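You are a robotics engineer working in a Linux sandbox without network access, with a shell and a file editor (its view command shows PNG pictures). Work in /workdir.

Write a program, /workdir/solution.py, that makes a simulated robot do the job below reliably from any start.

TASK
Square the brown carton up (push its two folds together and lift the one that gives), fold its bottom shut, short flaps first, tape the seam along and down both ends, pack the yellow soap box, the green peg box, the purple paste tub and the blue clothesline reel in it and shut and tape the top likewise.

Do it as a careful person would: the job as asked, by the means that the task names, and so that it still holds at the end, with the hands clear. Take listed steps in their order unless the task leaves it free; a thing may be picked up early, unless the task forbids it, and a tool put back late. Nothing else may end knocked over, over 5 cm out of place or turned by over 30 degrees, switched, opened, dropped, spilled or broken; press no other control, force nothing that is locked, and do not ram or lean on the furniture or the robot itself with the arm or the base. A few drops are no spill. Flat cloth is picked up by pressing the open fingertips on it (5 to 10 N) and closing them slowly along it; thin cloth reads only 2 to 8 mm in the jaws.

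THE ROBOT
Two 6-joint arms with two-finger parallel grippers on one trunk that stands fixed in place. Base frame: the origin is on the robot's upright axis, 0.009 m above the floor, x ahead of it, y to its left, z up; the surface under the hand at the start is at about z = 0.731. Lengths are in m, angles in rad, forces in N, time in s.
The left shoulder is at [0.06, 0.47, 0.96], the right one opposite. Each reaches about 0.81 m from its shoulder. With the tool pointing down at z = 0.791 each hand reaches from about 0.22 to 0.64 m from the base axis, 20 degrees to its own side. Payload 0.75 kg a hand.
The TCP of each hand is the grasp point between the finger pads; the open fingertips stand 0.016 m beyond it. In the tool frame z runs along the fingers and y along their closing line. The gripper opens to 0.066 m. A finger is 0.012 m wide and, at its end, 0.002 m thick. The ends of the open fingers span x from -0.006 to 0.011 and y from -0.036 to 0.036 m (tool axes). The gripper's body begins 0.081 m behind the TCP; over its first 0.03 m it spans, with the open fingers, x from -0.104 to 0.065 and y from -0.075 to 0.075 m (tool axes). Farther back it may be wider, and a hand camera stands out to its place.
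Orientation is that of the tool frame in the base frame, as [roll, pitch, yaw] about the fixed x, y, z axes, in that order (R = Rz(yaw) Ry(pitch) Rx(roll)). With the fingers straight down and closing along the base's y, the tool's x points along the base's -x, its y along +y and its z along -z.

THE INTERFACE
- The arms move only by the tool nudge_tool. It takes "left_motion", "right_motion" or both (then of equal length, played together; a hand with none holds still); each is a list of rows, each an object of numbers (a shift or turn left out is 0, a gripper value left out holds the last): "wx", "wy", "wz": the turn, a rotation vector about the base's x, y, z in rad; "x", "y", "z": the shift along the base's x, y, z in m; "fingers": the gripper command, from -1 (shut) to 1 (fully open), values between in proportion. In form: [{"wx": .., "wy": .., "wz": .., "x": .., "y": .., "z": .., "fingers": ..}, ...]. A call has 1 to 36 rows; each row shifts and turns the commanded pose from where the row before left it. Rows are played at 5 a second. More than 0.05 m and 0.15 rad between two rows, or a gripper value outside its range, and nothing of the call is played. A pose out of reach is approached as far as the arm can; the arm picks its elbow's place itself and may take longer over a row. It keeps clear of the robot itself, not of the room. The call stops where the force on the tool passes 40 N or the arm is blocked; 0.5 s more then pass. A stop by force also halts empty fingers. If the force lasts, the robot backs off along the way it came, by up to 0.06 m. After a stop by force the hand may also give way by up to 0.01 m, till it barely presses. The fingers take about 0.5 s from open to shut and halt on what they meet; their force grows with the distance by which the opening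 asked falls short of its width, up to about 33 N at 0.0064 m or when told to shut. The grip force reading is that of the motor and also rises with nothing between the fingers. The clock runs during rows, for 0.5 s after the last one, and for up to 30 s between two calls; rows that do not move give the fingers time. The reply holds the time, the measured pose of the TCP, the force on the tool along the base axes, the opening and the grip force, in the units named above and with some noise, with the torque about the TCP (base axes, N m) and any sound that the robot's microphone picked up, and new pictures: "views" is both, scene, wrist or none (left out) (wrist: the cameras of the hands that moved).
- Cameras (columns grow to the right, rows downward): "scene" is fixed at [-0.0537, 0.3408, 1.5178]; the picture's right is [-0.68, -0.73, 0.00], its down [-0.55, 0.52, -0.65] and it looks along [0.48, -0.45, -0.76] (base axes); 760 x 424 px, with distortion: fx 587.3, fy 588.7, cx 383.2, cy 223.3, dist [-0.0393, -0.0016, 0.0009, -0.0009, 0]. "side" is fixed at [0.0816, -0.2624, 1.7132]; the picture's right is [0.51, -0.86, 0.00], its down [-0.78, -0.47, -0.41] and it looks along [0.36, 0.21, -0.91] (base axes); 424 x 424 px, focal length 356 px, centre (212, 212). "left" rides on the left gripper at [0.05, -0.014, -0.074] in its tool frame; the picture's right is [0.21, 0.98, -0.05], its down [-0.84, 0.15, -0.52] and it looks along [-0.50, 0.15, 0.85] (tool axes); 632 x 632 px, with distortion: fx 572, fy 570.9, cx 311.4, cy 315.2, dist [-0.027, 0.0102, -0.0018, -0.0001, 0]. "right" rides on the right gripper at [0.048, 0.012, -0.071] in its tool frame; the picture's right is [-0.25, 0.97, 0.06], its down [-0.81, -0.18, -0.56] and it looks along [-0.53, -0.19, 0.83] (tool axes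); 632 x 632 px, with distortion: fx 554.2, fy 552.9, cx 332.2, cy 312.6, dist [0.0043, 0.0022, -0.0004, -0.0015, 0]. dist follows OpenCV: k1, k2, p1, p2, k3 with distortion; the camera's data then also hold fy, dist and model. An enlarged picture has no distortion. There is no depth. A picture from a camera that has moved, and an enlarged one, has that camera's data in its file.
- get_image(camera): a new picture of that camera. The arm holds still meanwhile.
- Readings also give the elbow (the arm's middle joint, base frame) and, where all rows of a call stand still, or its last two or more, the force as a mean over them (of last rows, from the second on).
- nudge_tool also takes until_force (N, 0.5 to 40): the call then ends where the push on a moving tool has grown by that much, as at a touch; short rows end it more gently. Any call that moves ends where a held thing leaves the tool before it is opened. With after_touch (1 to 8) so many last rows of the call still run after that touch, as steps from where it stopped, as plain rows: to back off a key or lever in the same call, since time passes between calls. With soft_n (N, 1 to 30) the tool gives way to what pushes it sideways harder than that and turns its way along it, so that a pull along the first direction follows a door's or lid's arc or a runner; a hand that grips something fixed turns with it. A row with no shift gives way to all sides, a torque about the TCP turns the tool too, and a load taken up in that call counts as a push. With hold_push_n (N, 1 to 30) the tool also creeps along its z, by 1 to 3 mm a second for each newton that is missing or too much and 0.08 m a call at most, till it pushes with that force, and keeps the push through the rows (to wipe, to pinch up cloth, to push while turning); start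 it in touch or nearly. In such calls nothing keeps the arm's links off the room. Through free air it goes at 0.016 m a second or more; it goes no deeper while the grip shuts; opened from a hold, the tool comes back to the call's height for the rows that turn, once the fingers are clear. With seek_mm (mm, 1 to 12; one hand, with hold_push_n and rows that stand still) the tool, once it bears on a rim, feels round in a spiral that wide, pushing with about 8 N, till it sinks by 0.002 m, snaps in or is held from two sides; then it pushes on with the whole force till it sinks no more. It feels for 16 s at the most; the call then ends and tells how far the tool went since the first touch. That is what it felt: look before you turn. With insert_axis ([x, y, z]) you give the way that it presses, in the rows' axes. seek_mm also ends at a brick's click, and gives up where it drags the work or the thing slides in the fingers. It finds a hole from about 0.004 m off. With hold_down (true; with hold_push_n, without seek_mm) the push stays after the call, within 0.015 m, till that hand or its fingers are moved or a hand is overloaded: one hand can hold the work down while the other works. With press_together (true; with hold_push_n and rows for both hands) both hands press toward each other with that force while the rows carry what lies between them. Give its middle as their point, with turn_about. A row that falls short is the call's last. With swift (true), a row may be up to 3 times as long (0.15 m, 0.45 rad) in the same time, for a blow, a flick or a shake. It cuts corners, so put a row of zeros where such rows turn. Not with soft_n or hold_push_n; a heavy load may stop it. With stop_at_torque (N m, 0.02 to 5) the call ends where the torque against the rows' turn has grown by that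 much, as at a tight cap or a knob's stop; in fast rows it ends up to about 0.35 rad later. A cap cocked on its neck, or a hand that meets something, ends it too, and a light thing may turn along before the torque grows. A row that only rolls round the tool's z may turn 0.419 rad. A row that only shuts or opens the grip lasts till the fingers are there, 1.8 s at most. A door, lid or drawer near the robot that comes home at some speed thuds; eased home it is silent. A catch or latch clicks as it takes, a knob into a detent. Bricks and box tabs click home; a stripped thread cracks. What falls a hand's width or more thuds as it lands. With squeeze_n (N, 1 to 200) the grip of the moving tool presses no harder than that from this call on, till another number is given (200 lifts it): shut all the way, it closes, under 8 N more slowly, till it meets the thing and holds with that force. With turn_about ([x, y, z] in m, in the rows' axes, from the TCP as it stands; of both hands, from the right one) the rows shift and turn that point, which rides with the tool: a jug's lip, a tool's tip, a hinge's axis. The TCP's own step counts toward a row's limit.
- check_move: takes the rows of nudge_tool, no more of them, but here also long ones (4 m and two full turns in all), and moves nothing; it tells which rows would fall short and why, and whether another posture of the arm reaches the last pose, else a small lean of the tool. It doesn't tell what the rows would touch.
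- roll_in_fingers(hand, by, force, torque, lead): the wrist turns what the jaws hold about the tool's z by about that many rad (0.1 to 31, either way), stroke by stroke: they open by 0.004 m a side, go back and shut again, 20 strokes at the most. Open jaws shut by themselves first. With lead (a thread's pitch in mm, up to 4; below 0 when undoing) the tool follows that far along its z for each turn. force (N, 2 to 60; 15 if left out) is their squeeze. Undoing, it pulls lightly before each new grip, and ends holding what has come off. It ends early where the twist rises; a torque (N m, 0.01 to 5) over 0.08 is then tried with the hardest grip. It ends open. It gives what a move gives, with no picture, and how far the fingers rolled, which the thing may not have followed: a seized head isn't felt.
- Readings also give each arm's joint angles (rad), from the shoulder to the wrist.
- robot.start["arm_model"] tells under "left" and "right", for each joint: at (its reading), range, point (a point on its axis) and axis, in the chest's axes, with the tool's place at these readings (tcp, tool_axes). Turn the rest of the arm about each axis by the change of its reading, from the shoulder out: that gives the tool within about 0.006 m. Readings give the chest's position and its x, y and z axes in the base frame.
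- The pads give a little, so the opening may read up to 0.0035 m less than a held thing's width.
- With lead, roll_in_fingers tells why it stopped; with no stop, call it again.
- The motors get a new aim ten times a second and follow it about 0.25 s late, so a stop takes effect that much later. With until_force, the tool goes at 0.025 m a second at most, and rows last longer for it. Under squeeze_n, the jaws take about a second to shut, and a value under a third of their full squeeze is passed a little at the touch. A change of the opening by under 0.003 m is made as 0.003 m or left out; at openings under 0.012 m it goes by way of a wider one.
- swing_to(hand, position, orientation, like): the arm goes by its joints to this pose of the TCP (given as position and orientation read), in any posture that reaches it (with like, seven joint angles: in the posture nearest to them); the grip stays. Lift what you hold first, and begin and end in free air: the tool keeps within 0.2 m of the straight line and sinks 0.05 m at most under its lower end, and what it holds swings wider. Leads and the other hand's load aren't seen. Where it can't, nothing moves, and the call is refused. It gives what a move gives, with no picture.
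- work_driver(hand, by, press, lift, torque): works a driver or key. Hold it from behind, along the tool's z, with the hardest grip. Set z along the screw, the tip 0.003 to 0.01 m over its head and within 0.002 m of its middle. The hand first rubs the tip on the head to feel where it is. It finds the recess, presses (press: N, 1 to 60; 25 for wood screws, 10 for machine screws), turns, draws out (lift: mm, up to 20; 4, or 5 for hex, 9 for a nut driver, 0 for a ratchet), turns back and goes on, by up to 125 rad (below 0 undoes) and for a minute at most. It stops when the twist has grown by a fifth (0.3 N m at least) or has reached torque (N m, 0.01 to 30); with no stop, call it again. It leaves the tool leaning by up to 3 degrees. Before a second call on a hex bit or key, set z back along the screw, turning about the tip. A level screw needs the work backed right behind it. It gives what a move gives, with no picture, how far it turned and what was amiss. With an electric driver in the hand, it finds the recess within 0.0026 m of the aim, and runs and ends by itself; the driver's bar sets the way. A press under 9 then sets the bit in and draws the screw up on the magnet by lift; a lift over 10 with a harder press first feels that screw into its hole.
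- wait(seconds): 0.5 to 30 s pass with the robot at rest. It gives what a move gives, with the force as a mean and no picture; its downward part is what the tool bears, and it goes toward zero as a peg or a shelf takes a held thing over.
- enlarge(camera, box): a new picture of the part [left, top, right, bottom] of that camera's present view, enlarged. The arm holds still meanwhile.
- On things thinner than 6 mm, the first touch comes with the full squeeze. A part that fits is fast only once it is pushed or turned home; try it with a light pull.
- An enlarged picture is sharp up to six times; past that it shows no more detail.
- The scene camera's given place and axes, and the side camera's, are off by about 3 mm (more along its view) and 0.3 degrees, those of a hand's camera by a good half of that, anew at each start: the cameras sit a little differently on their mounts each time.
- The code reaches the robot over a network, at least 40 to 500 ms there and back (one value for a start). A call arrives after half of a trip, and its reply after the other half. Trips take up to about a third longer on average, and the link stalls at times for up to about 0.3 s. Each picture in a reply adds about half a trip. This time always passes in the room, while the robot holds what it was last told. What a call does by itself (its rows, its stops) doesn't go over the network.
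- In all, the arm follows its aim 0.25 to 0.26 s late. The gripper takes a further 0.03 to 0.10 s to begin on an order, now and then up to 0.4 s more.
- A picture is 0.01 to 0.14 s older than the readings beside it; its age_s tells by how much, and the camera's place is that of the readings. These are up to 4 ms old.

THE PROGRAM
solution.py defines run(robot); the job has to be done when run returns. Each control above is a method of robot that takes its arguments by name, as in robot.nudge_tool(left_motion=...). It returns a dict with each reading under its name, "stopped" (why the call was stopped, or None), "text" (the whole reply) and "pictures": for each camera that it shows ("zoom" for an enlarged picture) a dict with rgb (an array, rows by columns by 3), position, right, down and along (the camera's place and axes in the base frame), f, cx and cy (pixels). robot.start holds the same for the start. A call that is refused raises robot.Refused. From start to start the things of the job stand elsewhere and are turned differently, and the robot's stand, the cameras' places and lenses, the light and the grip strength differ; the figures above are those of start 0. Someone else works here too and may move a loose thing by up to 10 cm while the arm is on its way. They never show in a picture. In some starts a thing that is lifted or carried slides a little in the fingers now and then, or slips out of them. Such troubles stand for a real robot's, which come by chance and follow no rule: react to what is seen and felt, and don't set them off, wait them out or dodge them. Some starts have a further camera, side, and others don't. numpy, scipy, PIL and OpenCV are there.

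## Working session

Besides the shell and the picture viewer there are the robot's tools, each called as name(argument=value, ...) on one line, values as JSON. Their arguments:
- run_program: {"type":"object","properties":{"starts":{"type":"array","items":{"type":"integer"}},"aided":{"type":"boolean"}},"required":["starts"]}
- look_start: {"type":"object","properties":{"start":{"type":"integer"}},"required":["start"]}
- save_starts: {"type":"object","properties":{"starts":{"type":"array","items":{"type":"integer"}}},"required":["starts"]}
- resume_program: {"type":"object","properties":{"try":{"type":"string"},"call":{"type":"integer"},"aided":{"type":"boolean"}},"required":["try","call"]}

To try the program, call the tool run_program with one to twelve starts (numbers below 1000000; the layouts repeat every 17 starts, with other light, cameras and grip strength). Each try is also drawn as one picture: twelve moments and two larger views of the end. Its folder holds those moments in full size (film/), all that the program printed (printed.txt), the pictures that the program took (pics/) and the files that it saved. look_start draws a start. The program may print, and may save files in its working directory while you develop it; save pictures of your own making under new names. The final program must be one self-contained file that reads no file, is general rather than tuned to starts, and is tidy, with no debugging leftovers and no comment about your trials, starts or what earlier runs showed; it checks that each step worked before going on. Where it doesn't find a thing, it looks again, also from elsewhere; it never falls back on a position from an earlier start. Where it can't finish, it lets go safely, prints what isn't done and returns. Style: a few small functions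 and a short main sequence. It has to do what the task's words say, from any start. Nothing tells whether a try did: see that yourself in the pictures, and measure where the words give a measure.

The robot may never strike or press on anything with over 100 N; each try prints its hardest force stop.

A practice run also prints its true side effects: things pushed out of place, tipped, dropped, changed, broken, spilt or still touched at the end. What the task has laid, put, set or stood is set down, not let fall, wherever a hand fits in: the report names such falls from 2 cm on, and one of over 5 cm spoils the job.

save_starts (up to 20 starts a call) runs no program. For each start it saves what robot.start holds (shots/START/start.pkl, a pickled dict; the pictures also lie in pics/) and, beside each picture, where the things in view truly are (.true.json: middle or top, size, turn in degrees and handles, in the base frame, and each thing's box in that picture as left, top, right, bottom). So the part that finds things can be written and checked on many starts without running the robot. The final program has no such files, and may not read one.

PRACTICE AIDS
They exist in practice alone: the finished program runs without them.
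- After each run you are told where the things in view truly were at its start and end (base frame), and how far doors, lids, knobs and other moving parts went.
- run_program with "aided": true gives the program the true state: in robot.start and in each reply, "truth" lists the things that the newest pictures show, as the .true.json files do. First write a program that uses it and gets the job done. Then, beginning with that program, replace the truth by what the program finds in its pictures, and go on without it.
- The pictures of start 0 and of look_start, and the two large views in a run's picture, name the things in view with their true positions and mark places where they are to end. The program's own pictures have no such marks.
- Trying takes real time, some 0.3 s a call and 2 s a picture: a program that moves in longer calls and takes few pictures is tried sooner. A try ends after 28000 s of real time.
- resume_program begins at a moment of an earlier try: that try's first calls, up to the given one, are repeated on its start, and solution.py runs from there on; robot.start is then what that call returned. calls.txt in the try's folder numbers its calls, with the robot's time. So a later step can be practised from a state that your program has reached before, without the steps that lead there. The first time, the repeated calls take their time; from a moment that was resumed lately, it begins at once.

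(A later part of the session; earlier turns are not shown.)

```bash
cd /workdir; cat dev/vision.py
```

```text
from core import *

# ---------------------------------------------------------------- seeing

COLOURS = dict(grey=(0, 0), table=(-.25, -.15), brown=(.22, -.36), orange=(.5, -.8), red=(1., .05),
               yellow=(.17, -1.), green=(-.65, -.38), blue=(-.4, .5), purple=(.33, .55))
SHELF_EDGE = vec(.178, 0, .835)
FACETS = 20
CHROMAS = np.float32(list(COLOURS.values()))


def twist(values):
    """A small change of pose: a shift and a rotation vector."""
    return pose(values[:3], Rotation.from_rotvec(values[3:6]).as_matrix())


def colour_distances(chroma):
    return np.stack([np.hypot(chroma[..., 0] - red, chroma[..., 1] - blue) for red, blue in CHROMAS])


def sample(image, uv):
    """The image's values at the pixel positions uv; 0 outside it."""
    return ndimage.map_coordinates(image, [uv[..., 1], uv[..., 0]], order=1)


def covers(balls, eye, rays):
    """Which rays from the eye pass through one of the balls, or close by."""
    centres, radii = balls[0][0] - eye, balls[1]
    far = norm(centres, axis=1)
    sines = (radii + np.minimum(.08 * far, .03)) / far
    return (unit(rays) @ unit(centres[sines < .9]).T > np.sqrt(1 - sines[sines < .9] ** 2)).any(-1)


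class View:
    """A picture, freed of distortion and colour cast, as the logarithms of red and of blue over green."""

    def __init__(self, camera, picture):
        self.camera = camera
        self.T = pose(picture['position'], np.transpose([picture[axis] for axis in ('right', 'down', 'along')]))
        self.focal, self.centre = vec(picture['f'], picture.get('fy', picture['f'])), vec(picture['cx'], picture['cy']) - .5
        lens = np.vstack([np.c_[np.diag(self.focal), self.centre], Z])
        self.rgb = cv2.undistort(np.asarray(picture['rgb']), lens, vec(*picture.get('dist', [0] * 5)))
        light = np.log(cv2.GaussianBlur(self.rgb.astype(np.float32), (0, 0), 1) + 4)
        self.chroma = light[..., ::2] - light[..., 1:2]
        for _ in range(4):
            some = self.chroma[::6, ::6]
            nearest = colour_distances(some).argmin(0)
            casts = [np.median(some[nearest == i], 0) - CHROMAS[i] for i in range(3) if np.mean(nearest == i) > .02]
            self.chroma -= np.mean(casts or [0], 0).astype(np.float32)
        self.hidden = np.zeros(light.shape[:2], bool)

    def project(self, points, T=None):
        T = self.T if T is None else T
        local = (points - T[:3, 3]) @ T[:3, :3]
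        return local[..., :2] / np.maximum(local[..., 2:], .005) * self.focal + self.centre

    def hide(self, arms):
        """Marks where the arms' balls and the robot's shelf lie in the picture."""
        rows, columns = np.mgrid[4:self.hidden.shape[0]:8, 4:self.hidden.shape[1]:8]
        rays = np.dstack([(np.dstack([columns, rows]) - self.centre) / self.focal, np.ones(rows.shape)]) @ self.T[:3, :3].T
        x, _, z = self.T[:3, 3] - SHELF_EDGE - .008
        covered = [rays @ (-z, 0, x) > 0] + [covers(balls, self.T[:3, 3], rays) for balls in arms]
        self.hidden = cv2.resize(np.uint8(np.any(covered[int(x > 0):], 0)), self.hidden.shape[::-1]) > 0

    def hulls(self, solids):
        """The area that the convex solids cover, and the corners that bound each, counted through all solids."""
        mask, hulls, first = np.zeros(self.hidden.shape, np.uint8), [], 0
        for solid in solids:
            if ((solid - self.T[:3, 3]) @ self.T[:3, 2]).min() > .02:
                uv = self.project(solid).astype(np.float32)
                hull = cv2.convexHull(uv, returnPoints=False)[:, 0]
                cv2.fillConvexPoly(mask, np.int32(uv[hull] * 8), 1, shift=3)
                hulls.append(first + hull)
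            first += len(solid)
        return mask, hulls

    def evidence(self, colours, rivals=()):
        """For each pixel: 1 if it has one of the colours, -1 if not, 0 on the robot and on rivals of like colour."""
        distances = colour_distances(self.chroma)
        wanted = np.isin(list(COLOURS), colours.split())
        evidence = np.clip((distances[~wanted].min(0) - distances[wanted].min(0)) / .1, -1, 1)
        evidence[self.hidden & (distances.argmin(0) == 0)] = 0
        evidence[(cv2.dilate(self.hulls(rivals)[0], np.ones((7, 7))) > 0) & (evidence > 0)] = 0
        return evidence


class Outline:
    """Points along the outline of convex solids in a view, with their outward normals."""

    def __init__(self, view, solids, spacing=7):
        mask, hulls = view.hulls(solids)
        corners = view.project(np.concatenate(solids))
        ends = np.concatenate([np.c_[hull, np.roll(hull, -1)] for hull in hulls] + [np.zeros((0, 2), int)])
        along = corners[ends[:, 1]] - corners[ends[:, 0]]
        lengths = np.r_[0, np.cumsum(norm(along, axis=1))]
        at = np.interp(np.arange(1, lengths[-1], spacing), lengths, np.arange(len(lengths)))
        self.ends, self.share = ends[at.astype(int)], at[:, None] % 1
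        normals = unit(along[at.astype(int)] @ [[0, -1], [1, 0]])
        uv = view.project(self.points(solids))
        keep = sample(1. - mask, uv + 3 * normals) * sample(1. - mask, uv + 7 * normals) > .9
        self.ends, self.share, self.uv, self.normals = self.ends[keep], self.share[keep], uv[keep], normals[keep]
        self.scale = view.focal[0] / ((self.points(solids) - view.T[:3, 3]) @ view.T[:3, 2])

    def points(self, solids):
        corners = np.concatenate(solids)
        return corners[self.ends[:, 0]] * (1 - self.share) + corners[self.ends[:, 1]] * self.share

    def match(self, evidence, reach):
        """Finds, up to `reach` metres across the outline, where the evidence drops."""
        pixels = np.clip(reach * self.scale[:, None], 3, 90)
        steps = np.arange(-int(pixels.max(initial=0)) - 5, int(pixels.max(initial=0)) + 6)
        across = sample(evidence, self.uv[:, None] + steps[:, None] * self.normals[:, None])
        smooth = ndimage.uniform_filter1d(across, 3)
        drop = np.minimum(smooth[:, 2:-8], -smooth[:, 8:-2]) - .2 * np.abs(across[:, 5:-5])
        drop = np.where(np.abs(steps[5:-5]) <= pixels, drop - .3 * np.abs(steps[5:-5]) / pixels, -1)
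        best = np.arange(len(drop)), drop.argmax(1) + 5
        self.found = drop.max(1) > .25
        self.shift = steps[best[1]] + 2.5 * ndimage.uniform_filter1d(across, 5)[best]
        middle = len(steps) // 2
        self.wrong = ~self.found & ((smooth[:, middle - 4] < -.5) | (smooth[:, middle + 4] > .5))

    def misses(self, uv):
        return (((uv - self.uv) * self.normals).sum(1) - self.shift)[self.found]


class Thing:
    """A thing's pose, the numbers of its form, and its shape: for each set of colours, convex solids."""

    def __init__(self, name, shape, T, form=(), rivals=()):
        self.name, self.shape, self.T, self.form, self.rivals = name, shape, T, vec(*form), rivals

    def layers(self, change=None):
        T, form = (self.T, self.form) if change is None else self.changed(change)
        return {colours: [place(T, solid) for solid in solids] for colours, solids in self.shape(*form).items()}

    def changed(self, change):
        return pose(self.T[:3, 3]) @ twist(change) @ pose(R=self.T[:3, :3]), self.form + change[6:6 + len(self.form)]

    def solids(self):
        return sum(self.layers().values(), [])

    def corners(self):
        return np.concatenate(self.solids())

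    def blocks(self, whole=True):
        """One block round the whole thing, or one round each of its solids."""
        solids = list(self.shape(*self.form).values())[-1]
        for solid in [np.vstack(solids)] if whole else solids:
            T, half = block(self.T, solid.min(0), solid.max(0))
            yield T, half[1:] if len(solid) == 2 * FACETS else half

    def clues(self, views):
        rivals = [solid for rival in self.rivals for solid in rival.solids()]
        clues = [(view, colours, view.evidence(colours, rivals)) for view in views for colours in self.layers()]
        for view, _, evidence in clues if self.name in GOODS else ():
            lettering = int(.005 * view.focal[0] / norm(self.T[:3, 3] - view.T[:3, 3])) * 2 + 1
            evidence[:] = cv2.morphologyEx(evidence, cv2.MORPH_CLOSE, np.ones((lettering, lettering)))
        return clues

    def search(self, views, radius, turns, margin=.012):
        """Shifts and turns the thing on the table to where its outline best parts its colours from the others."""
        steps = np.arange(-radius, radius + 1e-6, margin)
        shifts = np.array([(x, y, 0) for x in steps for y in steps])
        clues, options = self.clues(views), []
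        for turn in np.radians(turns):
            layers, score = self.layers(np.r_[0, 0, 0, 0, 0, turn, 0 * self.form]), -.1 * norm(shifts, axis=1)
            for view, colours, evidence in clues:
                line = Outline(view, layers[colours], 4)
                few = slice(None, None, len(line.uv) // 50 + 1)
                points = shifts[:, None] + line.points(layers[colours])[few]
                out = margin * line.normals[few] @ view.T[:3, :2].T
                inner, outer = (sample(evidence, view.project(points + s * out)) for s in (-1, 1))
                score = score + (2 * inner - outer).sum(1) / max(len(out), 25)
            options.append((score.max(), *shifts[score.argmax()], 0, 0, turn))
        self.T = self.changed(np.r_[max(options)[1:], 0 * self.form])[0]

    def fit(self, views, spread, reach=.02, cameras=None):
        """Fits the outline to the views; gives the share of it that is confirmed.

        `spread` tells how uncertain the shift, the turn and each number of the form are. Any further entries belong to
        the function `cameras`, which puts the views where such numbers say.
        """
        own = 6 + len(self.form)
        spread = np.r_[spread, np.zeros(max(0, own - len(spread)))]
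        scales, clues = np.diag(spread)[spread > 0], self.clues(views)
        x = np.zeros(len(scales))

        def arrange(x):
            if cameras:
                cameras((x @ scales)[own:])
            return self.layers(x @ scales)

        def residuals(x):
            layers = arrange(x)
            return np.concatenate([line.misses(view.project(line.points(layers[colours])))
                                   for line, (view, colours, _) in zip(lines, clues)])

        for span in np.r_[np.geomspace(reach, .004, 6), .003, .003]:
            layers = arrange(x)
            lines = [Outline(view, layers[colours]) for view, colours, _ in clues]
            for line, clue in zip(lines, clues):
                line.match(clue[2], span)
            misses, step = residuals(x), 0 * x
            slopes = np.transpose([(residuals(x + d) - misses) / 1e-4 for d in 1e-4 * np.eye(len(x))])
            tolerance = np.concatenate([np.maximum(span * line.scale[line.found] / 4, 1) for line in lines])
            for easing in (3, 2, 1, 1, 1):
                weighted = slopes.T / 16 / (1 + ((misses + slopes @ step) / (easing * tolerance)) ** 2) ** 2
                step = -np.linalg.solve(weighted @ slopes + np.eye(len(x)), weighted @ misses + x)
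            x = x + step
        arrange(x)
        self.T, self.form = self.changed(x @ scales)
        found, wrong = (sum(getattr(line, kind).sum() for line in lines) for kind in ('found', 'wrong'))
        return found / (found + wrong + 5)


# ---------------------------------------------------------------- the things' shapes

def cuboid(low, high):
    return np.array(list(product(*zip(low, high))), float)


def cylinder(x, y, radius, low, high):
    angles = np.arange(FACETS) * 2 * np.pi / FACETS
    return np.array([(x + radius * np.cos(a), y + radius * np.sin(a), z) for a in angles for z in (low, high)])


def carton_shape(shear, *flaps):
    """The origin is amid the upper opening, y runs along the seam. The flaps' angles go far, left, near, right."""
    solids = []
    for i, angle in enumerate(flaps[:4]):
        short = i % 2
        middle = rot(Z, 90 * i + shear * (1 - short)) @ vec((.085, .12)[short], 0, -.0505)
        wall = pose(middle, rot(Z, 90 * i + shear * short)) @ pose(.002 * X)
        half, high = ((.12, .0505), (.085, .0465))[short]
        solids.append(place(wall, cuboid((-.002, -half - .001, -high), (.002, half + .001, high))))
        flap = cuboid((-.002, .003 - half, 0), (.002, half - .003, .086))
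        solids.append(place(wall @ pose(high * Z, rot(Y, -angle)), flap))
        solids.append(place(wall @ pose(-high * Z, rot(Y, 180 + flaps[4])), flap))
    return {'brown orange': solids}


def gun_shape():
    """The origin is amid the handle, x runs toward the roller, and z is up as the gun lies."""
    handle = np.vstack([cuboid((-x, -y, -z), (.069, y, z)) for x, y, z in (.056, .008, .011) + .004 * np.eye(3)])
    strip = np.array([(x, y, z) for x, y in ((.172, .052), (.224, -.04)) for z in (-.024, .024)])
    tape = [cylinder(.125, .025, .0545, -.024, .024), strip, cylinder(*ROLLER[:2], .0125, -.024, .024)]
    return {'red': [handle, cylinder(.125, .025, .0365, .024, .025)], 'red orange yellow': [handle] + tape}


def board_shape(length, width):
    return {'brown orange yellow green blue purple': [cuboid((-length / 2, -width / 2, 0), (length / 2, width / 2, .012))]}


def leaflet_shape():
    return {'grey brown orange': [np.array([(x, y, z) for x, z in ((0, 0), (.145, .265), (.193, 0)) for y in (-.21, .21)])]}


def box_shape(colour, length, width, height):
    return {colour: [cuboid((-length / 2, -width / 2, 0), (length / 2, width / 2, height))]}


def round_shape(colour, width, height):
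    return {colour: [cylinder(0, 0, width / 2, 0, height)]}


GOODS = {'soap box': (partial(box_shape, 'yellow'), (.09, .05, .034)),
         'peg box': (partial(box_shape, 'green'), (.1, .052, .038)),
         'clothesline reel': (partial(round_shape, 'blue'), (.054, .037)),
         'paste tub': (partial(round_shape, 'purple'), (.05, .038))}
ROLLER = vec(.2345, -.0335, 0)
ON_TABLE = (.02, .02, .001, 0, 0, .1)
IN_HAND = (.006, .006, .006, .1, .1, .1)
SURE = .5


class Bench(Motion):
    """The robot with its cameras and with what it knows of the things on the table."""

    def __init__(self, robot):
        super().__init__(robot)
        self.first = {camera: View(camera, picture) for camera, picture in robot.start['pictures'].items()}
        self.fixed = [camera for camera in self.first if camera not in HANDS]
        self.mounts = {hand: inv(self.reading(hand)) @ self.first[hand].T for hand in HANDS}
        self.errors = {camera: np.zeros(6) for camera in self.first}
        self.things, self.held, self.table, self.edge = {}, {}, None, None
        for view in self.first.values():
            self.register(view)

    def register(self, view):
        view.given = self.joints(view.camera) - self.arms[view.camera].offset if view.camera in HANDS else view.T
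        self.locate(view)
        view.hide([arm.balls(self.joints(hand), self.width(hand)) for hand, arm in self.arms.items()])
        return view

    def locate(self, view):
        """Puts a view's camera where it truly was, as far as the robot's errors are known."""
        error = twist(self.errors[view.camera])
        if view.camera in HANDS:
            arm = self.arms[view.camera]
            view.T = arm.tool(view.given + arm.offset) @ self.mounts[view.camera] @ error
        else:
            view.T = pose(view.given[:3, 3]) @ error @ pose(R=view.given[:3, :3])

    def view(self, camera, thing=None):
        """A new picture; that of a fixed camera is enlarged round the thing."""
        if thing and camera in self.fixed:
            uv = self.first[camera].project(thing.corners())
            box = np.clip([uv.min(0) - 20, uv.max(0) + 20], 0, self.first[camera].hidden.shape[::-1]).astype(int)
            if np.ptp(box, axis=0).min() > 30:
                picture = self.call('enlarge', camera=camera, box=box.ravel().tolist())['pictures']['zoom']
                return self.register(View(camera, picture))
        return self.register(View(camera, self.call('get_image', camera=camera)['pictures'][camera]))

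    def views(self, thing, enlarged=True):
        """New pictures from the fixed cameras and from the hands' cameras that face the thing."""
        hands = [hand for hand in HANDS
                 if np.mean(unit(place(inv(self.measured(hand) @ self.mounts[hand]), thing.corners()))[:, 2] > .85) > .2]
        return [self.view(camera, enlarged and thing) for camera in self.fixed + hands]

    def room(self, *but):
        """The obstacles: the table, the robot's shelf and all things but the named and the held ones."""
        blocks = [block(np.eye(4), (0, -1.2, .5), (1.5, 1.2, self.table)), block(pose(SHELF_EDGE), (-.5, -.6, -.06), (0, .6, 0))]
        for name, thing in self.things.items():
            if name == 'leaflet':
                blocks.append(block(thing.T @ pose(R=rot(Y, 28.7)), (0, -.21, 0), (.03, .21, .3)))
            elif name not in but and name not in self.held:
                blocks += thing.blocks(name != 'gun')
        return blocks

    def map_table(self, views):
        """Finds the table's edge from its colour and from the things that stand on it."""
        grid = np.insert(np.dstack(np.mgrid[.1:.9:.01, -1:.6:.01]), 2, self.table, 2)
        bare = sum(sample(view.evidence('table'), view.project(grid)) for view in views) > 0
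        points = [grid[ndimage.binary_opening(bare, iterations=3)]] + [thing.corners() for thing in self.things.values()]
        self.edge = cv2.convexHull(np.float32(np.vstack(points)[:, :2]))

    def crowding(self, thing, enough):
        """The cost of a thing's standing over the table's edge or near to something else."""
        corners = thing.corners()
        points = np.vstack([corners, (corners + np.roll(corners, 2, 0)) / 2])
        inside = min(cv2.pointPolygonTest(self.edge, corner[:2], True) for corner in corners)
        return 300 * (max(0, -inside) + max(0, enough - block_distance(points, self.room(thing.name)[1:]).min()))

    def best_place(self, thing, places, costs):
        """Of (cost, pose) pairs, the pose of the thing at which the sum of what `costs` yields is least."""
        now, best = thing.T, (np.inf, None)
        for total, thing.T in sorted(places, key=lambda p: p[0]):
            terms = costs(thing.T)
            while total < best[0] and (term := next(terms, None)) is not None:
                total += term
            best = min(best, (total, thing.T), key=lambda b: b[0])
        if best[1] is not None: thing.T = best[1]; print('   place', thing.name[:6], (thing.T[:2, 3] * 1e3).round(), round(np.degrees(np.arctan2(thing.T[1, 0], thing.T[0, 0]))), round(best[0], 1), np.round(list(costs(thing.T)), 1))  # dev
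        thing.T = now
        if best[1] is None:
            raise Failed(f'there is no place for the {thing.name}')
        return best[1]

    def rate(self, hand, candidates, opening, but=('carton',), enough=.01):
        """The cost of the best of the strokes."""
        return self.choose(hand, candidates, self.room(*but), opening, None, enough)[0]

    def go(self, hand, candidates, opening=None, but=('carton',), enough=.01, other=None):
        """Takes a hand to the start of the best stroke, which may touch the things named in `but`; gives the stroke."""
        _, stroke, path = self.choose(hand, candidates, self.room(*but), opening, other, enough)
        if path is None:
            raise Failed(f'the {hand} hand cannot reach its work')
        if opening not in (None, self.arms[hand].opening):
            self.grip({hand: opening})
        self.travel(hand, path[0], self.room())
        return stroke

    def onward(self, hand, candidates):
        """The best of the strokes on the carton that the hand can go straight on to."""
        stroke = self.choose(hand, candidates, self.room('carton'), enough=.01, from_here=True)[1]
        if stroke is None:
            raise Failed(f'the {hand} hand cannot reach its work')
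        return stroke

    def approach(self, hand, thing, strokes, opening):
        """Goes to the start of one of the strokes() on a thing, and again if the thing is then seen elsewhere."""
        for _ in range(4):
            stroke, before = self.go(hand, strokes(), opening, (thing.name,), .003), thing.T
            if self.look(thing) < .01:
                return list(thing.T @ inv(before) @ stroke)
        raise Failed(f'the {thing.name} does not stay in its place')

    def watch(self, hand, thing, turn=0, roll=0, down=50, distance=.4):
        """Takes a hand to where its camera sees the thing and where it hides little of it from the fixed cameras."""
        arm, corners, candidates = self.arms[hand], thing.corners(), []
        x, y, _ = corners.mean(0) - arm.shoulder
        for more_turn, more_down, nearer in product((0, -20, 20, -40, 40), (0, -15, 15, -30), (0, .08, -.08)):
            R = aim(np.degrees(np.arctan2(y, x)) + turn + more_turn, down + more_down, roll + 90)
            T = pose(corners.mean(0), R) @ pose((nearer - distance) * Z, rot(X, -2)) @ inv(self.mounts[hand])
            q = arm.postures(T)[0]
            if not np.isnan(q).any():
                eyes = [self.first[camera].T[:3, 3] for camera in self.fixed]
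                hidden = np.mean([covers(arm.balls(q), eye, corners - eye) for eye in eyes])
                candidates.append((abs(more_turn) / 40 + abs(more_down) / 40 + abs(nearer) * 5 + 4 * hidden, [T]))
        self.go(hand, candidates, .066, (), .04, self.other(hand))

    def calibrate(self, views):
        """Finds the joints' offsets and the cameras' true places from views of the flat carton."""
        def cameras(values):
            values = values.reshape(-1, 6)
            self.errors = dict(zip(self.errors, values[2:]))
            for arm, offset in zip(self.arms.values(), values):
                arm.q, arm.offset = arm.q + offset - arm.offset, offset
            for view in [*views, *self.first.values()]:
                self.locate(view)

        spread = [(.01, .01, .006, 0, 0, .03) + (0,) * 6] + 2 * [(.01, .01, .01, .025, .025, .025)]
        spread += [np.repeat((.0017, .003) if camera in HANDS else (.004, .005), 3) for camera in self.errors]
        return self.things['carton'].fit(views, np.concatenate(spread), .06, cameras)

    def discover(self, thing, views, radius, turns, forms=()):
        """Searches the views for a thing on the table; gives the share of its outline that is confirmed."""
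        thing.search(views, radius, turns, np.clip(np.ptp(thing.corners(), axis=0).max() / 25, .008, .015))
        self.things[thing.name] = thing
        return thing.fit(views, ON_TABLE + forms)

    def find(self, hand, thing, radius, turns, forms=()):
        """Looks for a thing from one place after another."""
        centre, form = thing.T, thing.form
        for turn, down in ((0, 65), (40, 50), (-40, 50)):
            thing.T, thing.form = centre, form
            self.watch(hand, thing, turn, down=down)
            if self.discover(thing, self.views(thing, False), radius, turns, forms) > SURE:
                return
        raise Failed(f'the {thing.name} is not to be seen')

    def look(self, thing, forms=(), spread=ON_TABLE):
        """Sees anew where a thing is, also if it has been moved; gives how far it is from where it was expected."""
        before = thing.T, thing.form
        expected = thing.corners()
        if thing.fit(self.views(thing), spread + forms, .03) < SURE:
            thing.T, thing.form = before
            if self.discover(thing, self.views(thing, False), .12, range(-30, 31, 10), forms) < SURE:
                thing.T, thing.form = before
                raise Failed(f'the {thing.name} is not as expected')
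        return norm(thing.corners() - expected, axis=1).mean()

    def carry(self, hand, thing, mass, mass_at=NONE, push_at=NONE):
        """Sees how a hand holds a thing, and makes it that hand's load; gives the tool's pose in the thing's frame."""
        arm, tool = self.arms[hand], self.measured(hand)
        if self.width(hand) < .012:
            raise Failed(f'the {thing.name} is not in the hand')
        if thing.name in self.held:
            thing.T = tool @ inv(self.held[thing.name])
        thing.fit([self.view(hand)], IN_HAND, .015)
        self.held[thing.name], local = inv(thing.T) @ tool, inv(tool) @ thing.T
        corners = thing.corners()[::len(thing.corners()) // 50 * 2 + 1]
        arm.load = np.insert(place(inv(tool), corners), 3, .003, 1)
        arm.mass, arm.mass_at, arm.push_at = mass, place(local, mass_at), place(local, push_at)
        return self.held[thing.name]

    def release(self, hand, thing, opening):
        arm = self.arms[hand]
        thing.T = self.tool(hand) @ inv(self.held.pop(thing.name))
        arm.load, arm.mass, arm.push, arm.push_at = np.zeros((0, 4)), 0., NONE, .016 * Z
        self.grip({hand: min(opening, .066)}, squeeze_n=200)
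```

```bash
cd /workdir; cat dev/job1.py dev/job2.py
```

```text
from vision import *

# ---------------------------------------------------------------- surveying the table

def bed(carton):
    """The frame on the table amid the wall on which the carton lies; x points away from the robot."""
    return carton.T @ pose(rot(Z, carton.form[0]) @ vec(-.085, 0, -.0505) - .004 * X, rot(Y, 90))


def survey(bench):
    """Finds the things of the job, and the errors of the arms and cameras."""
    first = list(bench.first.values())
    carton = Thing('carton', carton_shape, pose(SHELF_EDGE + (.17, -.2, -.088), rot(Y, -90)), (-88, 0, 0, 0, 0, 0))
    bench.discover(carton, first, .25, range(-48, 49, 8))
    F = bed(carton)
    bench.table = F[2, 3]
    board = Thing('board', board_shape, F @ pose((.08, .27, 0)), (.28, .183), [carton])
    leaflet = Thing('leaflet', leaflet_shape, F @ pose((.23, -.06, 0)), (), [carton, board])
    bench.discover(board, first, .15, range(-30, 31, 10))
    bench.discover(leaflet, first, .14, range(-24, 25, 6))
    carton.rivals = [board]
    bench.find('right', carton, .1, range(-24, 25, 8))
    views = []
    for hand, (turn, roll, down, distance) in product(HANDS, ((35, 90, 55, .4), (0, 160, 45, .4), (-35, -90, 55, .4),
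                                                              (0, -30, 65, .28), (20, 45, 50, .28), (0, 0, 45, .45))):
        bench.watch(hand, carton, turn, roll, down, distance)
        views.append(bench.view(hand))
    if bench.calibrate(views + [bench.view(camera, carton) for camera in bench.fixed]) < SURE:
        raise Failed('the cameras do not agree on the carton')
    F = bed(carton)
    bench.table = board.T[2, 3] = leaflet.T[2, 3] = F[2, 3]
    gun = Thing('gun', gun_shape, F @ pose((-.05, -.43, .029)))
    bench.find('right', gun, .2, range(-90, 91, 8))
    bench.find('left', board, .03, (-8, 0, 8), (.01, .01))
    views += [bench.view(camera) for camera in bench.first]
    leaflet.fit(views, ON_TABLE)
    bench.map_table(views)
    carton.rivals = [board, gun]
    views = bench.views(board)
    for name, (shape, size) in GOODS.items():
        good, forms = Thing(name, shape, board.T @ pose(.012 * Z), size), tuple(.04 * vec(*size))
        if bench.discover(good, views, .2, range(0, 180, 15), forms) < SURE:
            bench.find('left', Thing(name, shape, board.T @ pose(.012 * Z), size), .25, range(0, 180, 15), forms)


# ---------------------------------------------------------------- squaring the carton up

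def blade(side, down, slant, roll):
    """Shut fingers as a blade along a fold, leaning away from it to the side and slanted toward the robot."""
    return aim(-90 * side, down) @ rot(X, -side * slant) @ rot(Z, roll)


def stop_strokes(F):
    """The left fingertips stand on the table at the left fold, and later make way for the rising wall."""
    def stroke(x, down, slant, roll, rise):
        way = [(vec(x, .131, z + slant * 1e-4), down) for z in (.05, .012, .004)]
        way += [((x, .125, .004) + rot(X, -a) @ (0, -rise * part, .006), min(down, 138 - a)) for a, part in ((70, .5), (80, 1), (90, 1))]
        return [F @ tip_at(p, blade(1, lean, slant, roll)) for p, lean in way + [((x, .17, .07), 48), ((x, .3, .13), 48)]]
    return [(30 * (rise - x) + slant / 30 + (70 - down) / 16, stroke(x, down, slant, roll, rise))
            for x, down, slant, roll, rise in product((0, -.035), (70, 62, 54), (0, 15, 30, 40), (-90, 90), (.01, .035))]


def lift_strokes(F, angle):
    """The right fingertips feel the table, take the right fold and, lying in its groove, lead it up and over."""
    def stroke(x, down, slant, roll):
        def fold(a):
            return vec(x, -.115, .0075) - .171 * rot(X, -max(a, angle)) @ Y
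        way = [(vec(x, -.302, z), down) for z in (.05, .012, .004 + slant * 1e-4)]
        way += [(fold(0) - .016 * Y, down), (fold(0), down), (fold(14), down), (fold(14), 48)]
        way += [(fold(a), np.interp(a, (40, 90), (48, 70))) for a in range(20, 131, 10)]
        return [F @ tip_at(p, blade(-1, lean, slant, roll)) for p, lean in way]
    return [(abs(x) * 30 + slant / 30 + (down - 74) / 8, stroke(x, down, slant, roll))
            for x, down, slant, roll in product((0, -.03, .03), (74, 82, 90), (0, 15, 30), (90, -90))]


def open_walls(bench, carton):
    """Pushes the folds together, lifts the right one and holds the walls beyond square till they will stay square."""
    def squeeze(angle, force, share=1.):
        push = F[:3, :3] @ rot(X, -angle) @ vec(0, force, min(angle / 20, 4))
        return dict(left=-share * push * (1, 1, 0), right=push)

    for _ in range(3):
        F = bed(carton)
        stop = bench.go('left', stop_strokes(F), 0, enough=.003)
        lift = bench.go('right', lift_strokes(F, carton.form[0] + 90), 0, enough=.003)
        if bench.look(carton) < .004:
            break
    bench.follow(dict(left=stop[1:2], right=lift[1:2]), 2)
    bench.follow(dict(left=stop[2:3], right=lift[2:3]), 2, .02, -6 * Z)
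    lift = list(pose(-bench.lag('right') * Z) @ lift)
    bench.follow(dict(right=lift[3:4] * 2), 2)
    bench.move(dict(left=stop[2:3], right=lift[4:5]), .03, push=squeeze(0, 8))
    bench.move(dict(right=lift[5:7]), .05)
    bench.press(squeeze(0, 16))
    bench.move(dict(left=stop[2:3], right=lift[7:10]), .05, push=squeeze(40, 14))
    bench.move(dict(left=stop[2:3], right=lift[10:12]), .05, push=squeeze(60, 16, .5))
    bench.note()  # dev
    bench.move(dict(left=stop[3:6], right=lift[12:15]), .05, push=squeeze(90, 16, 0))
    bench.move(dict(left=stop[6:]))
    bench.note()  # dev
    bench.move(dict(right=lift[15:]), .05, push=dict(right=-8 * Z))
    bench.rest(60)
    bench.move(dict(right=lift[17:14:-1]), .05, push=dict(right=-5 * Z))
    bench.move(dict(right=[pose(.04 * Z) @ lift[14]]), .02, push=dict(right=NONE))


def square_up(bench):
    def lying_at(angle):
        carton.form = np.r_[angle - 90, carton.form[1:]]
        carton.T = F @ inv(bed(carton)) @ carton.T
        return bench.discover(carton, views, .12, (-8, 0, 8)) and carton.fit(views, (.02, .02, .01, 0, 0, .1, 8)), carton.T, carton.form

    carton = bench.things['carton']
    for _ in range(3):
        open_walls(bench, carton)
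        F = bed(carton)
        carton.form[0] = 0
        carton.T = F @ inv(bed(carton)) @ carton.T
        bench.watch('left', carton, -35, down=35)
        views = bench.views(carton, False)
        _, carton.T, carton.form = max(map(lying_at, (10, 35, 60, 90)), key=lambda seen: seen[0])
        bench.show(carton, 'square')  # dev
        if abs(carton.form[0]) < 12:
            return
    raise Failed('the carton does not stay square')
from job1 import *

# ---------------------------------------------------------------- folding the flaps

FAR, LEFT, NEAR, RIGHT = range(4)
ON_FLAPS, ON_BOTTOM = .187, .105


def flap(K, which, angle):
    """A flap's frame: x points outward, y along the hinge and z along the flap."""
    return K @ pose(R=rot(Z, 90 * which)) @ pose((.12, 0, -.004) if which % 2 else (.085, 0, 0), rot(Y, -angle))


def see_carton(bench, *flaps):
    """Looks at the standing carton, whose flaps should be at the given angles; gives its pose."""
    carton = bench.things['carton']
    carton.form[1:1 + len(flaps)] = flaps
    bench.look(carton, (3, 8, 8, 8, 8))
    return carton.T


def push_strokes(K, side):
    """The edge of the lower pad pushes a short flap down."""
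    def stroke(turn, roll):
        poses = []
        for angle, off in [(0, .035)] + [(a, .003) for a in (0, 0, 8, 16, 24, 32, 40, 50, 60, 70, 80, 90, 96, 75, 50)] + [(40, .03)]:
            R = K[:3, :3] @ aim(turn - 90 * side, min(35, 28 + .7 * angle), roll)
            poses.append(tip_at(place(flap(K, 2 - side, angle), (off, -.038 * side, .064)) + .02 * R[:, 1] * np.sign(R[2, 1]), R))
        return poses
    return [(abs(turn) / 20, stroke(turn, roll)) for turn, roll in product((0, -15, 15), (90, -90))]


def crease_strokes(K):
    """The jaws straddle the right wall and squeeze its flap against it."""
    way = ((0, 100), (8, 50), (13, 30), (19, 12), (19, -2), (20, -14), (20, -23), (19, -30), (16, -33), (13, -36), (13, -38),
           (13, -38), (22, -25), (22, 100))
    return [(abs(tilt - 5) / 5, [K @ tip_at(vec(24, y - 122, z - 4) / 1000, rot(Y, -25) @ rot(X, -tilt) @ aim(90, 90, 90)) for y, z in way])
            for tilt in (5, 15, -5)]


def turn_strokes(K, side):
    """The fingers pinch the end of a long flap and turn it down."""
    def stroke(down, roll):
        T = tip_at((0, .097, .072 - down * 2e-4), aim(-90, down, roll))
        poses = [flap(K, 1 - side, angle) @ T for angle in (0, 10, 20, 30, 40, 50, 60, 70, 78, 80, 59 - 9 * side)]
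        return [poses[0] @ pose(-.05 * Z)] + poses + [poses[-1] @ pose(-.05 * Z)]
    return [(abs(down - 10) / 10, stroke(down, roll)) for down, roll in product((-10, 0, 10, 20), (0, 180))]


def seam_strokes(K):
    """The open left fingers come down astride the seam."""
    return [(abs(turn) / 10 + abs(down - 40) / 10,
             [K @ tip_at((0, .07, z), aim(turn - 90, down)) for z in (.1, .07, .06, .045, .03, .015, .006)])
            for turn, down in product((0, -15, 15, -30), (25, 33, 40, 50))]


def crease(bench, K):
    """Folds the right short flap over so far and so long that it stays down."""
    stroke = bench.go('right', crease_strokes(K), .066)
    bench.move(dict(right=stroke[1:2]))
    for part, opening in ((stroke[2:6], .044), (stroke[6:9], .026)):
        bench.follow(dict(right=part))
        bench.grip(dict(right=opening))
    bench.follow(dict(right=stroke[9:-2]))
    bench.note('deep')  # dev
    bench.rest(60)
    bench.grip(dict(right=.066))
    bench.move(dict(right=stroke[-2:-1]), push=dict(right=NONE))
    bench.move(dict(right=stroke[-1:]))


def turn_down(bench, K, hand):
    """Turns a long flap nearly shut and keeps hold of it; gives the rest of the stroke."""
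    stroke = bench.go(hand, turn_strokes(K, bench.arms[hand].side), .04)
    bench.follow({hand: stroke[1:2] * 2}, 3)
    bench.grip({hand: 0})
    bench.press({hand: bench.arms[hand].push - 2 * Z})
    bench.follow({hand: stroke[2:-2]}, 4)
    return stroke[-2:]


def fold_shut(bench):
    """Folds the upper flaps shut, the short ones first, and leaves the left hand holding the seam down."""
    K = see_carton(bench)
    strokes = {hand: bench.go(hand, push_strokes(K, arm.side), .04) for hand, arm in bench.arms.items()}
    bench.move({hand: strokes[hand][1:2] for hand in HANDS}, .05)
    bench.follow({hand: strokes[hand][2:-3] for hand in HANDS})
    bench.note('short')  # dev
    bench.rest(20)
    bench.move(dict(right=strokes['right'][-3:-1]), .05, push=dict(right=NONE))
    bench.move(dict(right=strokes['right'][-1:]), .05)
    bench.leave('right', K, (0, -.03, .04))
    crease(bench, see_carton(bench, 0, 95, 0, 55))
    near = turn_down(bench, see_carton(bench, 0, 95, 0, 95), 'right')
    bench.leave('left', K, (0, 0, .02), (0, .13, .03))
    far = turn_down(bench, see_carton(bench, 0, 90, 80), 'left')
    bench.rest(60)
    bench.move(dict(left=far[:1], right=near[:1]), .06, push=dict(left=NONE))
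    bench.grip(dict(left=.03))
    bench.move(dict(left=far[1:]))
    hold = bench.go('left', seam_strokes(see_carton(bench, 48, 90, 68)), .066)
    bench.follow(dict(left=hold[1:5]))
    bench.press(dict(right=NONE))
    bench.grip(dict(right=.016))
    bench.move(dict(right=near[1:]), .06)
    bench.follow(dict(left=hold[5:]), 10)
    bench.press(dict(left=-10 * Z))
    see_carton(bench, 90, 90, 90)


# ---------------------------------------------------------------- taping

GUN_GRIP = pose((.046, 0, -.005), rot(Y, -34) @ aim(0, 90))


def gun_strokes(G, held):
    """The fingers come down on the handle. Lifted level, the gun would swivel in them, so it is tipped on the table."""
    corners = np.vstack(gun_shape()['red orange yellow']) - .005 * Z
    inward = unit(vec(*Arm('right').shoulder[:2], G[2, 3]) - G[:3, 3])

    def stroke(back, way):
        turns = [pose(held[:3, 3], rot(rot(Z, way) @ Y, angle)) @ pose(-held[:3, 3]) for angle in range(0, 41, 8)]
        poses = [pose(inward * back * i / 5 - (place(T, corners)[:, 2].min() + .029) * Z) @ G @ T @ held for i, T in enumerate(turns)]
        return [pose(.095 * Z) @ poses[0]] + poses + [pose(.04 * Z) @ poses[-1]]
    return [(5 * abs(back) + abs(way) / 60, stroke(back, way)) for back, way in product((0, .1, -.1), (0, 30, -30, 60, -60))]


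def grasp_strokes(G):
    return [(cost + steeper / 8, stroke) for steeper in (0, 8, 16) for cost, stroke in gun_strokes(G, GUN_GRIP @ pose(R=rot(Y, steeper)))]


def gun_poses(K, held, places):
    """Tool poses from the roller's place on the carton and the gun's elevation, swing and lean."""
    def tool(y, z, elevation, swing=0, x=0, lean=0):
        R = rot(Z, swing) @ rot(Y, -lean) @ rot(X, elevation) @ np.transpose([-Y, Z, -X])
        return K @ pose((x, y, z), R) @ pose(-ROLLER) @ held
    return [tool(*numbers) for numbers in places]


def right_end_strokes(K, held):
    return [((83 - e) / 3 - swing / 6, gun_poses(K, held, [(y, z, e, swing) for y, z in (
        (-.16, .035), (-.16, -.028), (-.124, .052 - e * .001), (-.124, -.013), (-.124, 0), (-.14, .024))]))
        for e, swing in product((83, 80, 76, 72), (0, -4, -8, -12))]


def top_strokes(K, held):
    way = [(-.106, .028)] + [(y, .0145) for y in (-.106, -.07, -.035, 0, .035, .07, .1, .124)]
    return [((80 - e) / 6, gun_poses(K, held, [(y, z, np.interp(y, (-.11, 0, .07, .124), (e, 86, 86, 66))) for y, z in way]))
            for e in (80, 74, 68)]


def left_end_strokes(K, held):
    way = ((.134, .02, 52), (.143, .002, 37), (.125, .002, 37), (.125, -.022, 37), (.125, -.046, 37), (.139, -.052, 56),
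           (.165, -.045, 56), (.15, .06, 75))
    return [((swing + 2) / 3 + lean / 8, gun_poses(K, held, [(y, z, e, swing, .002 * (swing + 2), lean * (e < 50)) for y, z, e in way]))
            for swing, lean in product((-2, 0, 2, 4, 7), (0, 5, 10))]


def steady_strokes(K):
    """The left fingers press on the far edge of the carton."""
    return [(abs(down - 40) / 20, [K @ tip_at((.066, y, z), aim(turn - 90, down, roll)) for z in (.03, .004)])
            for y, turn, down, roll in product((.09, .06, .03), (0, -15, -30), (20, 30, 45), (45, 90, 135))]


def hold_gun(bench):
    return bench.carry('right', bench.things['gun'], .4, (.12, .015, 0), ROLLER)


def take_gun(bench):
    gun = bench.things['gun']
    stroke = bench.approach('right', gun, lambda: grasp_strokes(gun.T), .042)
    bench.follow(dict(right=[pose(.005 * Z) @ stroke[1]] * 2), 3)
    bench.grip(dict(right=.033))
    bench.move(dict(right=stroke[1:2]), .025)
    bench.grip(dict(right=0))
    hold_gun(bench)
    bench.press(dict(right=NONE))
    bench.move(dict(right=stroke[2:]), .08)


def put_gun(bench, G):
    stroke = bench.go('right', [(cost, poses[:0:-1]) for cost, poses in gun_strokes(G, hold_gun(bench))], but=(), enough=-.003)
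    bench.move(dict(right=[pose(.004 * Z) @ T for T in stroke[1:]]), .06)
    bench.follow(dict(right=stroke[-1:]), 2, .03, -4 * Z)
    bench.release('right', bench.things['gun'], .042)
    bench.leave('right', G, (-.01, 0, .1))
    bench.look(bench.things['gun'])


def run_tape(bench):
    """Runs the gun up the right end, along the seam and down the left end, while the left hand steadies the carton."""
    def roll(force, poses):
        bench.follow(dict(right=poses), 3, .04, K[:3, :3] @ force)
        bench.roller(K)  # dev

    K, held = bench.things['carton'].T, hold_gun(bench)
    bench.go('right', right_end_strokes(K, held))
    held = hold_gun(bench)
    end = bench.onward('right', right_end_strokes(K, held))
    bench.move(dict(right=end[:2]))
    roll(8.5 * Y, end[2:3] + end[2:5])
    bench.move(dict(right=end[5:]), .05, push=dict(right=NONE))
    top = bench.onward('right', top_strokes(K, hold_gun(bench)))
    bench.follow(dict(right=top[:1] * 2), 3)
    roll(-4.5 * Z, top[1:2] * 2)
    top = list(pose(-bench.lag('right') * Z) @ top)
    roll(-4.5 * Z, top[2:4])
    bench.leave('left', K, (0, 0, .04), (.12, .15, .1))
    roll(-4.5 * Z, top[4:7])
    K = see_carton(bench)
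    end = bench.onward('right', left_end_strokes(K, hold_gun(bench)))
    steady = bench.go('left', steady_strokes(K), .01, enough=.025, other=bench.swept('right', top[7:] + end[:-1]))
    bench.follow(dict(left=steady[1:]), 3)
    bench.press(dict(left=bench.arms['left'].push - 14 * Z))
    roll(-4.5 * Z, top[7:])
    bench.move(dict(right=end[:1]), .05, push=dict(right=NONE))
    bench.follow(dict(right=end[1:2]), 2, .05)
    roll(-4.5 * Y, end[2:3] + end[2:5])
    bench.move(dict(right=end[5:6]), .05, push=dict(right=NONE))
    bench.move(dict(right=end[6:7]), .05)
    bench.leave('left', K, (0, 0, .04), (.12, .15, .1))
    bench.move(dict(right=end[7:]), .08)


# ---------------------------------------------------------------- standing the carton up and turning it over

def raise_strokes(K, site):
    """The right hand pinches the upper bottom flap of the lying carton and carries the carton upright to the site."""
    middles = blend(K @ pose(-.0505 * Z, rot(Y, 90)), site @ pose(-.0505 * Z), (.1, .3, .6, .9, 1, 1))
    way = [pose((*M[:2, 3], site[2, 3] - ON_FLAPS + up + rot(Y, angle)[0] @ (.089, 0, .1365)), M[:3, :3] @ rot(Y, angle - 90 + sag))
           @ pose(.0505 * Z) for M, angle, up, sag in zip(middles, (20, 45, 70, 90, 90, 90), (.01, .02, .03, .03, .025, 0), (0, 2, 3, 0, 0, 0))]

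    def stroke(y, slant, roll):
        T = tip_at((.002, y, .05 + slant * 2e-4), aim(-90, 90 + slant, roll))
        poses = [pose(-.012 * Z) @ flap(K, FAR, -20) @ T] + [flap(W, FAR, 0) @ T for W in way]
        return [poses[0] @ pose(-.06 * Z)] + poses + [poses[-1] @ pose(-.05 * Z)]
    return [(abs(y) * 20, stroke(y, slant, roll))
            for (y, slant), roll in product(((.04, -25), (0, 0), (0, 25), (-.04, 45), (-.065, 60), (-.085, 80)), (0, 180))]


def flip_strokes(K, site, side):
    """The hands clamp the carton by its ends; the right one rolls it over, and the left one is its pivot."""
    start, end = K @ pose(-.064 * Z), site @ pose(-.039 * Z)
    way = blend(start, end, np.linspace(0, 1, 7))
    way[:, 2, 3] = K[2, 3]

    def grip(out, tilt, roll):
        return tip_at((0, side * (.122 + out), 0), aim(-90 * side, tilt, roll))

    def stroke(roll):
        return ([pose(.08 * Z) @ start @ grip(.03, 14, roll), start @ grip(.03, 14, roll), start @ grip(0, 14, roll)]
                + [T @ grip(0, 0 if roll else 7, roll * (1 - i / 6)) for i, T in enumerate(way)]
                + [pose(up * Z) @ end @ grip(out, 14, 0) for up, out in ((.02, 0), (0, 0), (0, .025), (.1, .03))])
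    return [(0, stroke(roll)) for roll in ((0,) if side > 0 else (180, -180))]


def sites(bench, height):
    """Poses for the carton, the cheaper the better both arms reach round it."""
    return [(10 * np.hypot(x - .39, y + .21) + abs(yaw - 55 - 180 * y) / 10, pose((x, y, bench.table + height), rot(Z, yaw)))
            for x, y, yaw in product(np.arange(.33, .48, .03), np.arange(-.3, -.08, .03), range(0, 40, 5))]


def working_costs(bench, K):
    """The costs of shutting and taping the carton where it stands at K."""
    for strokes in (left_end_strokes, right_end_strokes, top_strokes):
        yield bench.rate('right', strokes(K, GUN_GRIP), .026, ('carton', 'gun'))
    yield bench.rate('right', crease_strokes(K), .066)
    for hand, strokes in product(HANDS, (push_strokes, turn_strokes)):
        yield bench.rate(hand, strokes(K, bench.arms[hand].side), .04, ('carton', *GOODS))


def stand_up(bench):
    """Stands the carton bottom up and square where the arms can work on it."""
    def costs(K):
        yield bench.crowding(carton, .025)
        yield from working_costs(bench, K)
        yield bench.rate('right', raise_strokes(lying, K), .05)
        yield bench.rate('right', grasp_strokes(bench.things['gun'].T), .042, ('gun',), 0)
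        for hand, arm in bench.arms.items():
            yield bench.rate(hand, [(0, poses[:10]) for _, poses in flip_strokes(K, K, arm.side)], .025, ('carton', 'gun'))

    carton = bench.things['carton']
    lying = carton.T
    site = bench.best_place(carton, sites(bench, ON_FLAPS), costs)
    stroke = bench.approach('right', carton, lambda: raise_strokes(carton.T, site), .05)
    bench.move(dict(right=stroke[1:2]), .06)
    bench.grip(dict(right=0))
    bench.move(dict(right=stroke[2:-2]), .07)
    carton.T = pose(.02 * Z) @ site
    bench.watch('left', carton, down=60)
    bench.look(carton, (3, 4), (.02, .02, .01, .05, .05, .1))
    level = pose((*carton.T[:2, 3], site[2, 3]), rot(Z, np.degrees(np.arctan2(-carton.T[0, 1], carton.T[1, 1]))))
    grip = inv(level) @ stroke[-2]
    tipped = site @ pose((-.087, 0, -ON_FLAPS - .002), rot(Y, -4)) @ pose((.087, 0, ON_FLAPS))
    bench.move(dict(right=[pose(.015 * Z) @ tipped @ grip, tipped @ grip]), .04)
    carton.T = tipped
    for _ in range(4):
        bench.look(carton, (3, 4), (.02, .02, .005, .02, .03, .1))
        if abs(carton.form[0]) < 1:
            break
        grip = pose(-np.clip(carton.form[0], -6, 6) * .003 * Y) @ grip
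        bench.move(dict(right=[tipped @ grip]), .03)
    bench.move(dict(right=[site @ grip]), .03)
    bench.grip(dict(right=.05))
    bench.leave('right', bench.tool('right'), (0, 0, -.05))
    carton.T = site
    see_carton(bench, 0)


def tape_bottom(bench):
    """Tapes the bottom and lays the gun where it is out of the way of the hand that turns the carton over."""
    def costs(G):
        yield bench.crowding(gun, .03)
        yield bench.rate('right', flip_strokes(K, pose((ON_BOTTOM - ON_FLAPS) * Z) @ K, -1), .05, enough=.025)
        yield bench.rate('right', gun_strokes(G, GUN_GRIP), .042, ('gun',), 0)

    gun, K = bench.things['gun'], bench.things['carton'].T
    gun.home = gun.T
    aside = bench.best_place(gun, [(5 * np.hypot(x, y), pose((x, y, 0)) @ gun.T)
                                   for x, y in product(np.arange(-.15, .16, .05), np.arange(-.2, .01, .05))], costs)
    take_gun(bench)
    run_tape(bench)
    put_gun(bench, aside)


def tape_top(bench):
    take_gun(bench)
    run_tape(bench)
    put_gun(bench, bench.things['gun'].home)


def turn_over(bench):
    def costs(site):
        yield bench.crowding(carton, .015)
        for hand, arm in bench.arms.items():
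            yield bench.rate(hand, flip_strokes(K, site, arm.side), .025)
        yield from working_costs(bench, site)

    def both(first, last):
        return {hand: strokes[hand][first:last] for hand in HANDS}

    def clamp(T, down=0):
        return {hand: -10 * arm.side * T[:3, 1] - down * Z for hand, arm in bench.arms.items()}

    carton, K = bench.things['carton'], see_carton(bench)
    shut, upright = carton.form, vec(-carton.form[0], 0, 0, 0, 0, 90)
    carton.form = upright
    site = bench.best_place(carton, sites(bench, ON_BOTTOM), costs)
    carton.form = shut
    strokes = {hand: bench.go(hand, flip_strokes(K, site, arm.side), .05 * (hand == 'right')) for hand, arm in bench.arms.items()}
    bench.move(both(1, 2))
    bench.follow({hand: blend(*strokes[hand][1:3], (.8, 1)) for hand in HANDS}, 2)
    bench.press(clamp(K))
    bench.move(both(3, 4), .06)
    bench.move(both(4, 10), .08, push=clamp(site))
    bench.note('180')  # dev
    bench.move(both(10, 11), .08)
    bench.move(both(11, 12), .03, push=clamp(site, 2))
    bench.press(dict(left=NONE, right=NONE))
    bench.move(both(12, 14), .08)
    carton.T, carton.form = site, upright
    see_carton(bench)
```

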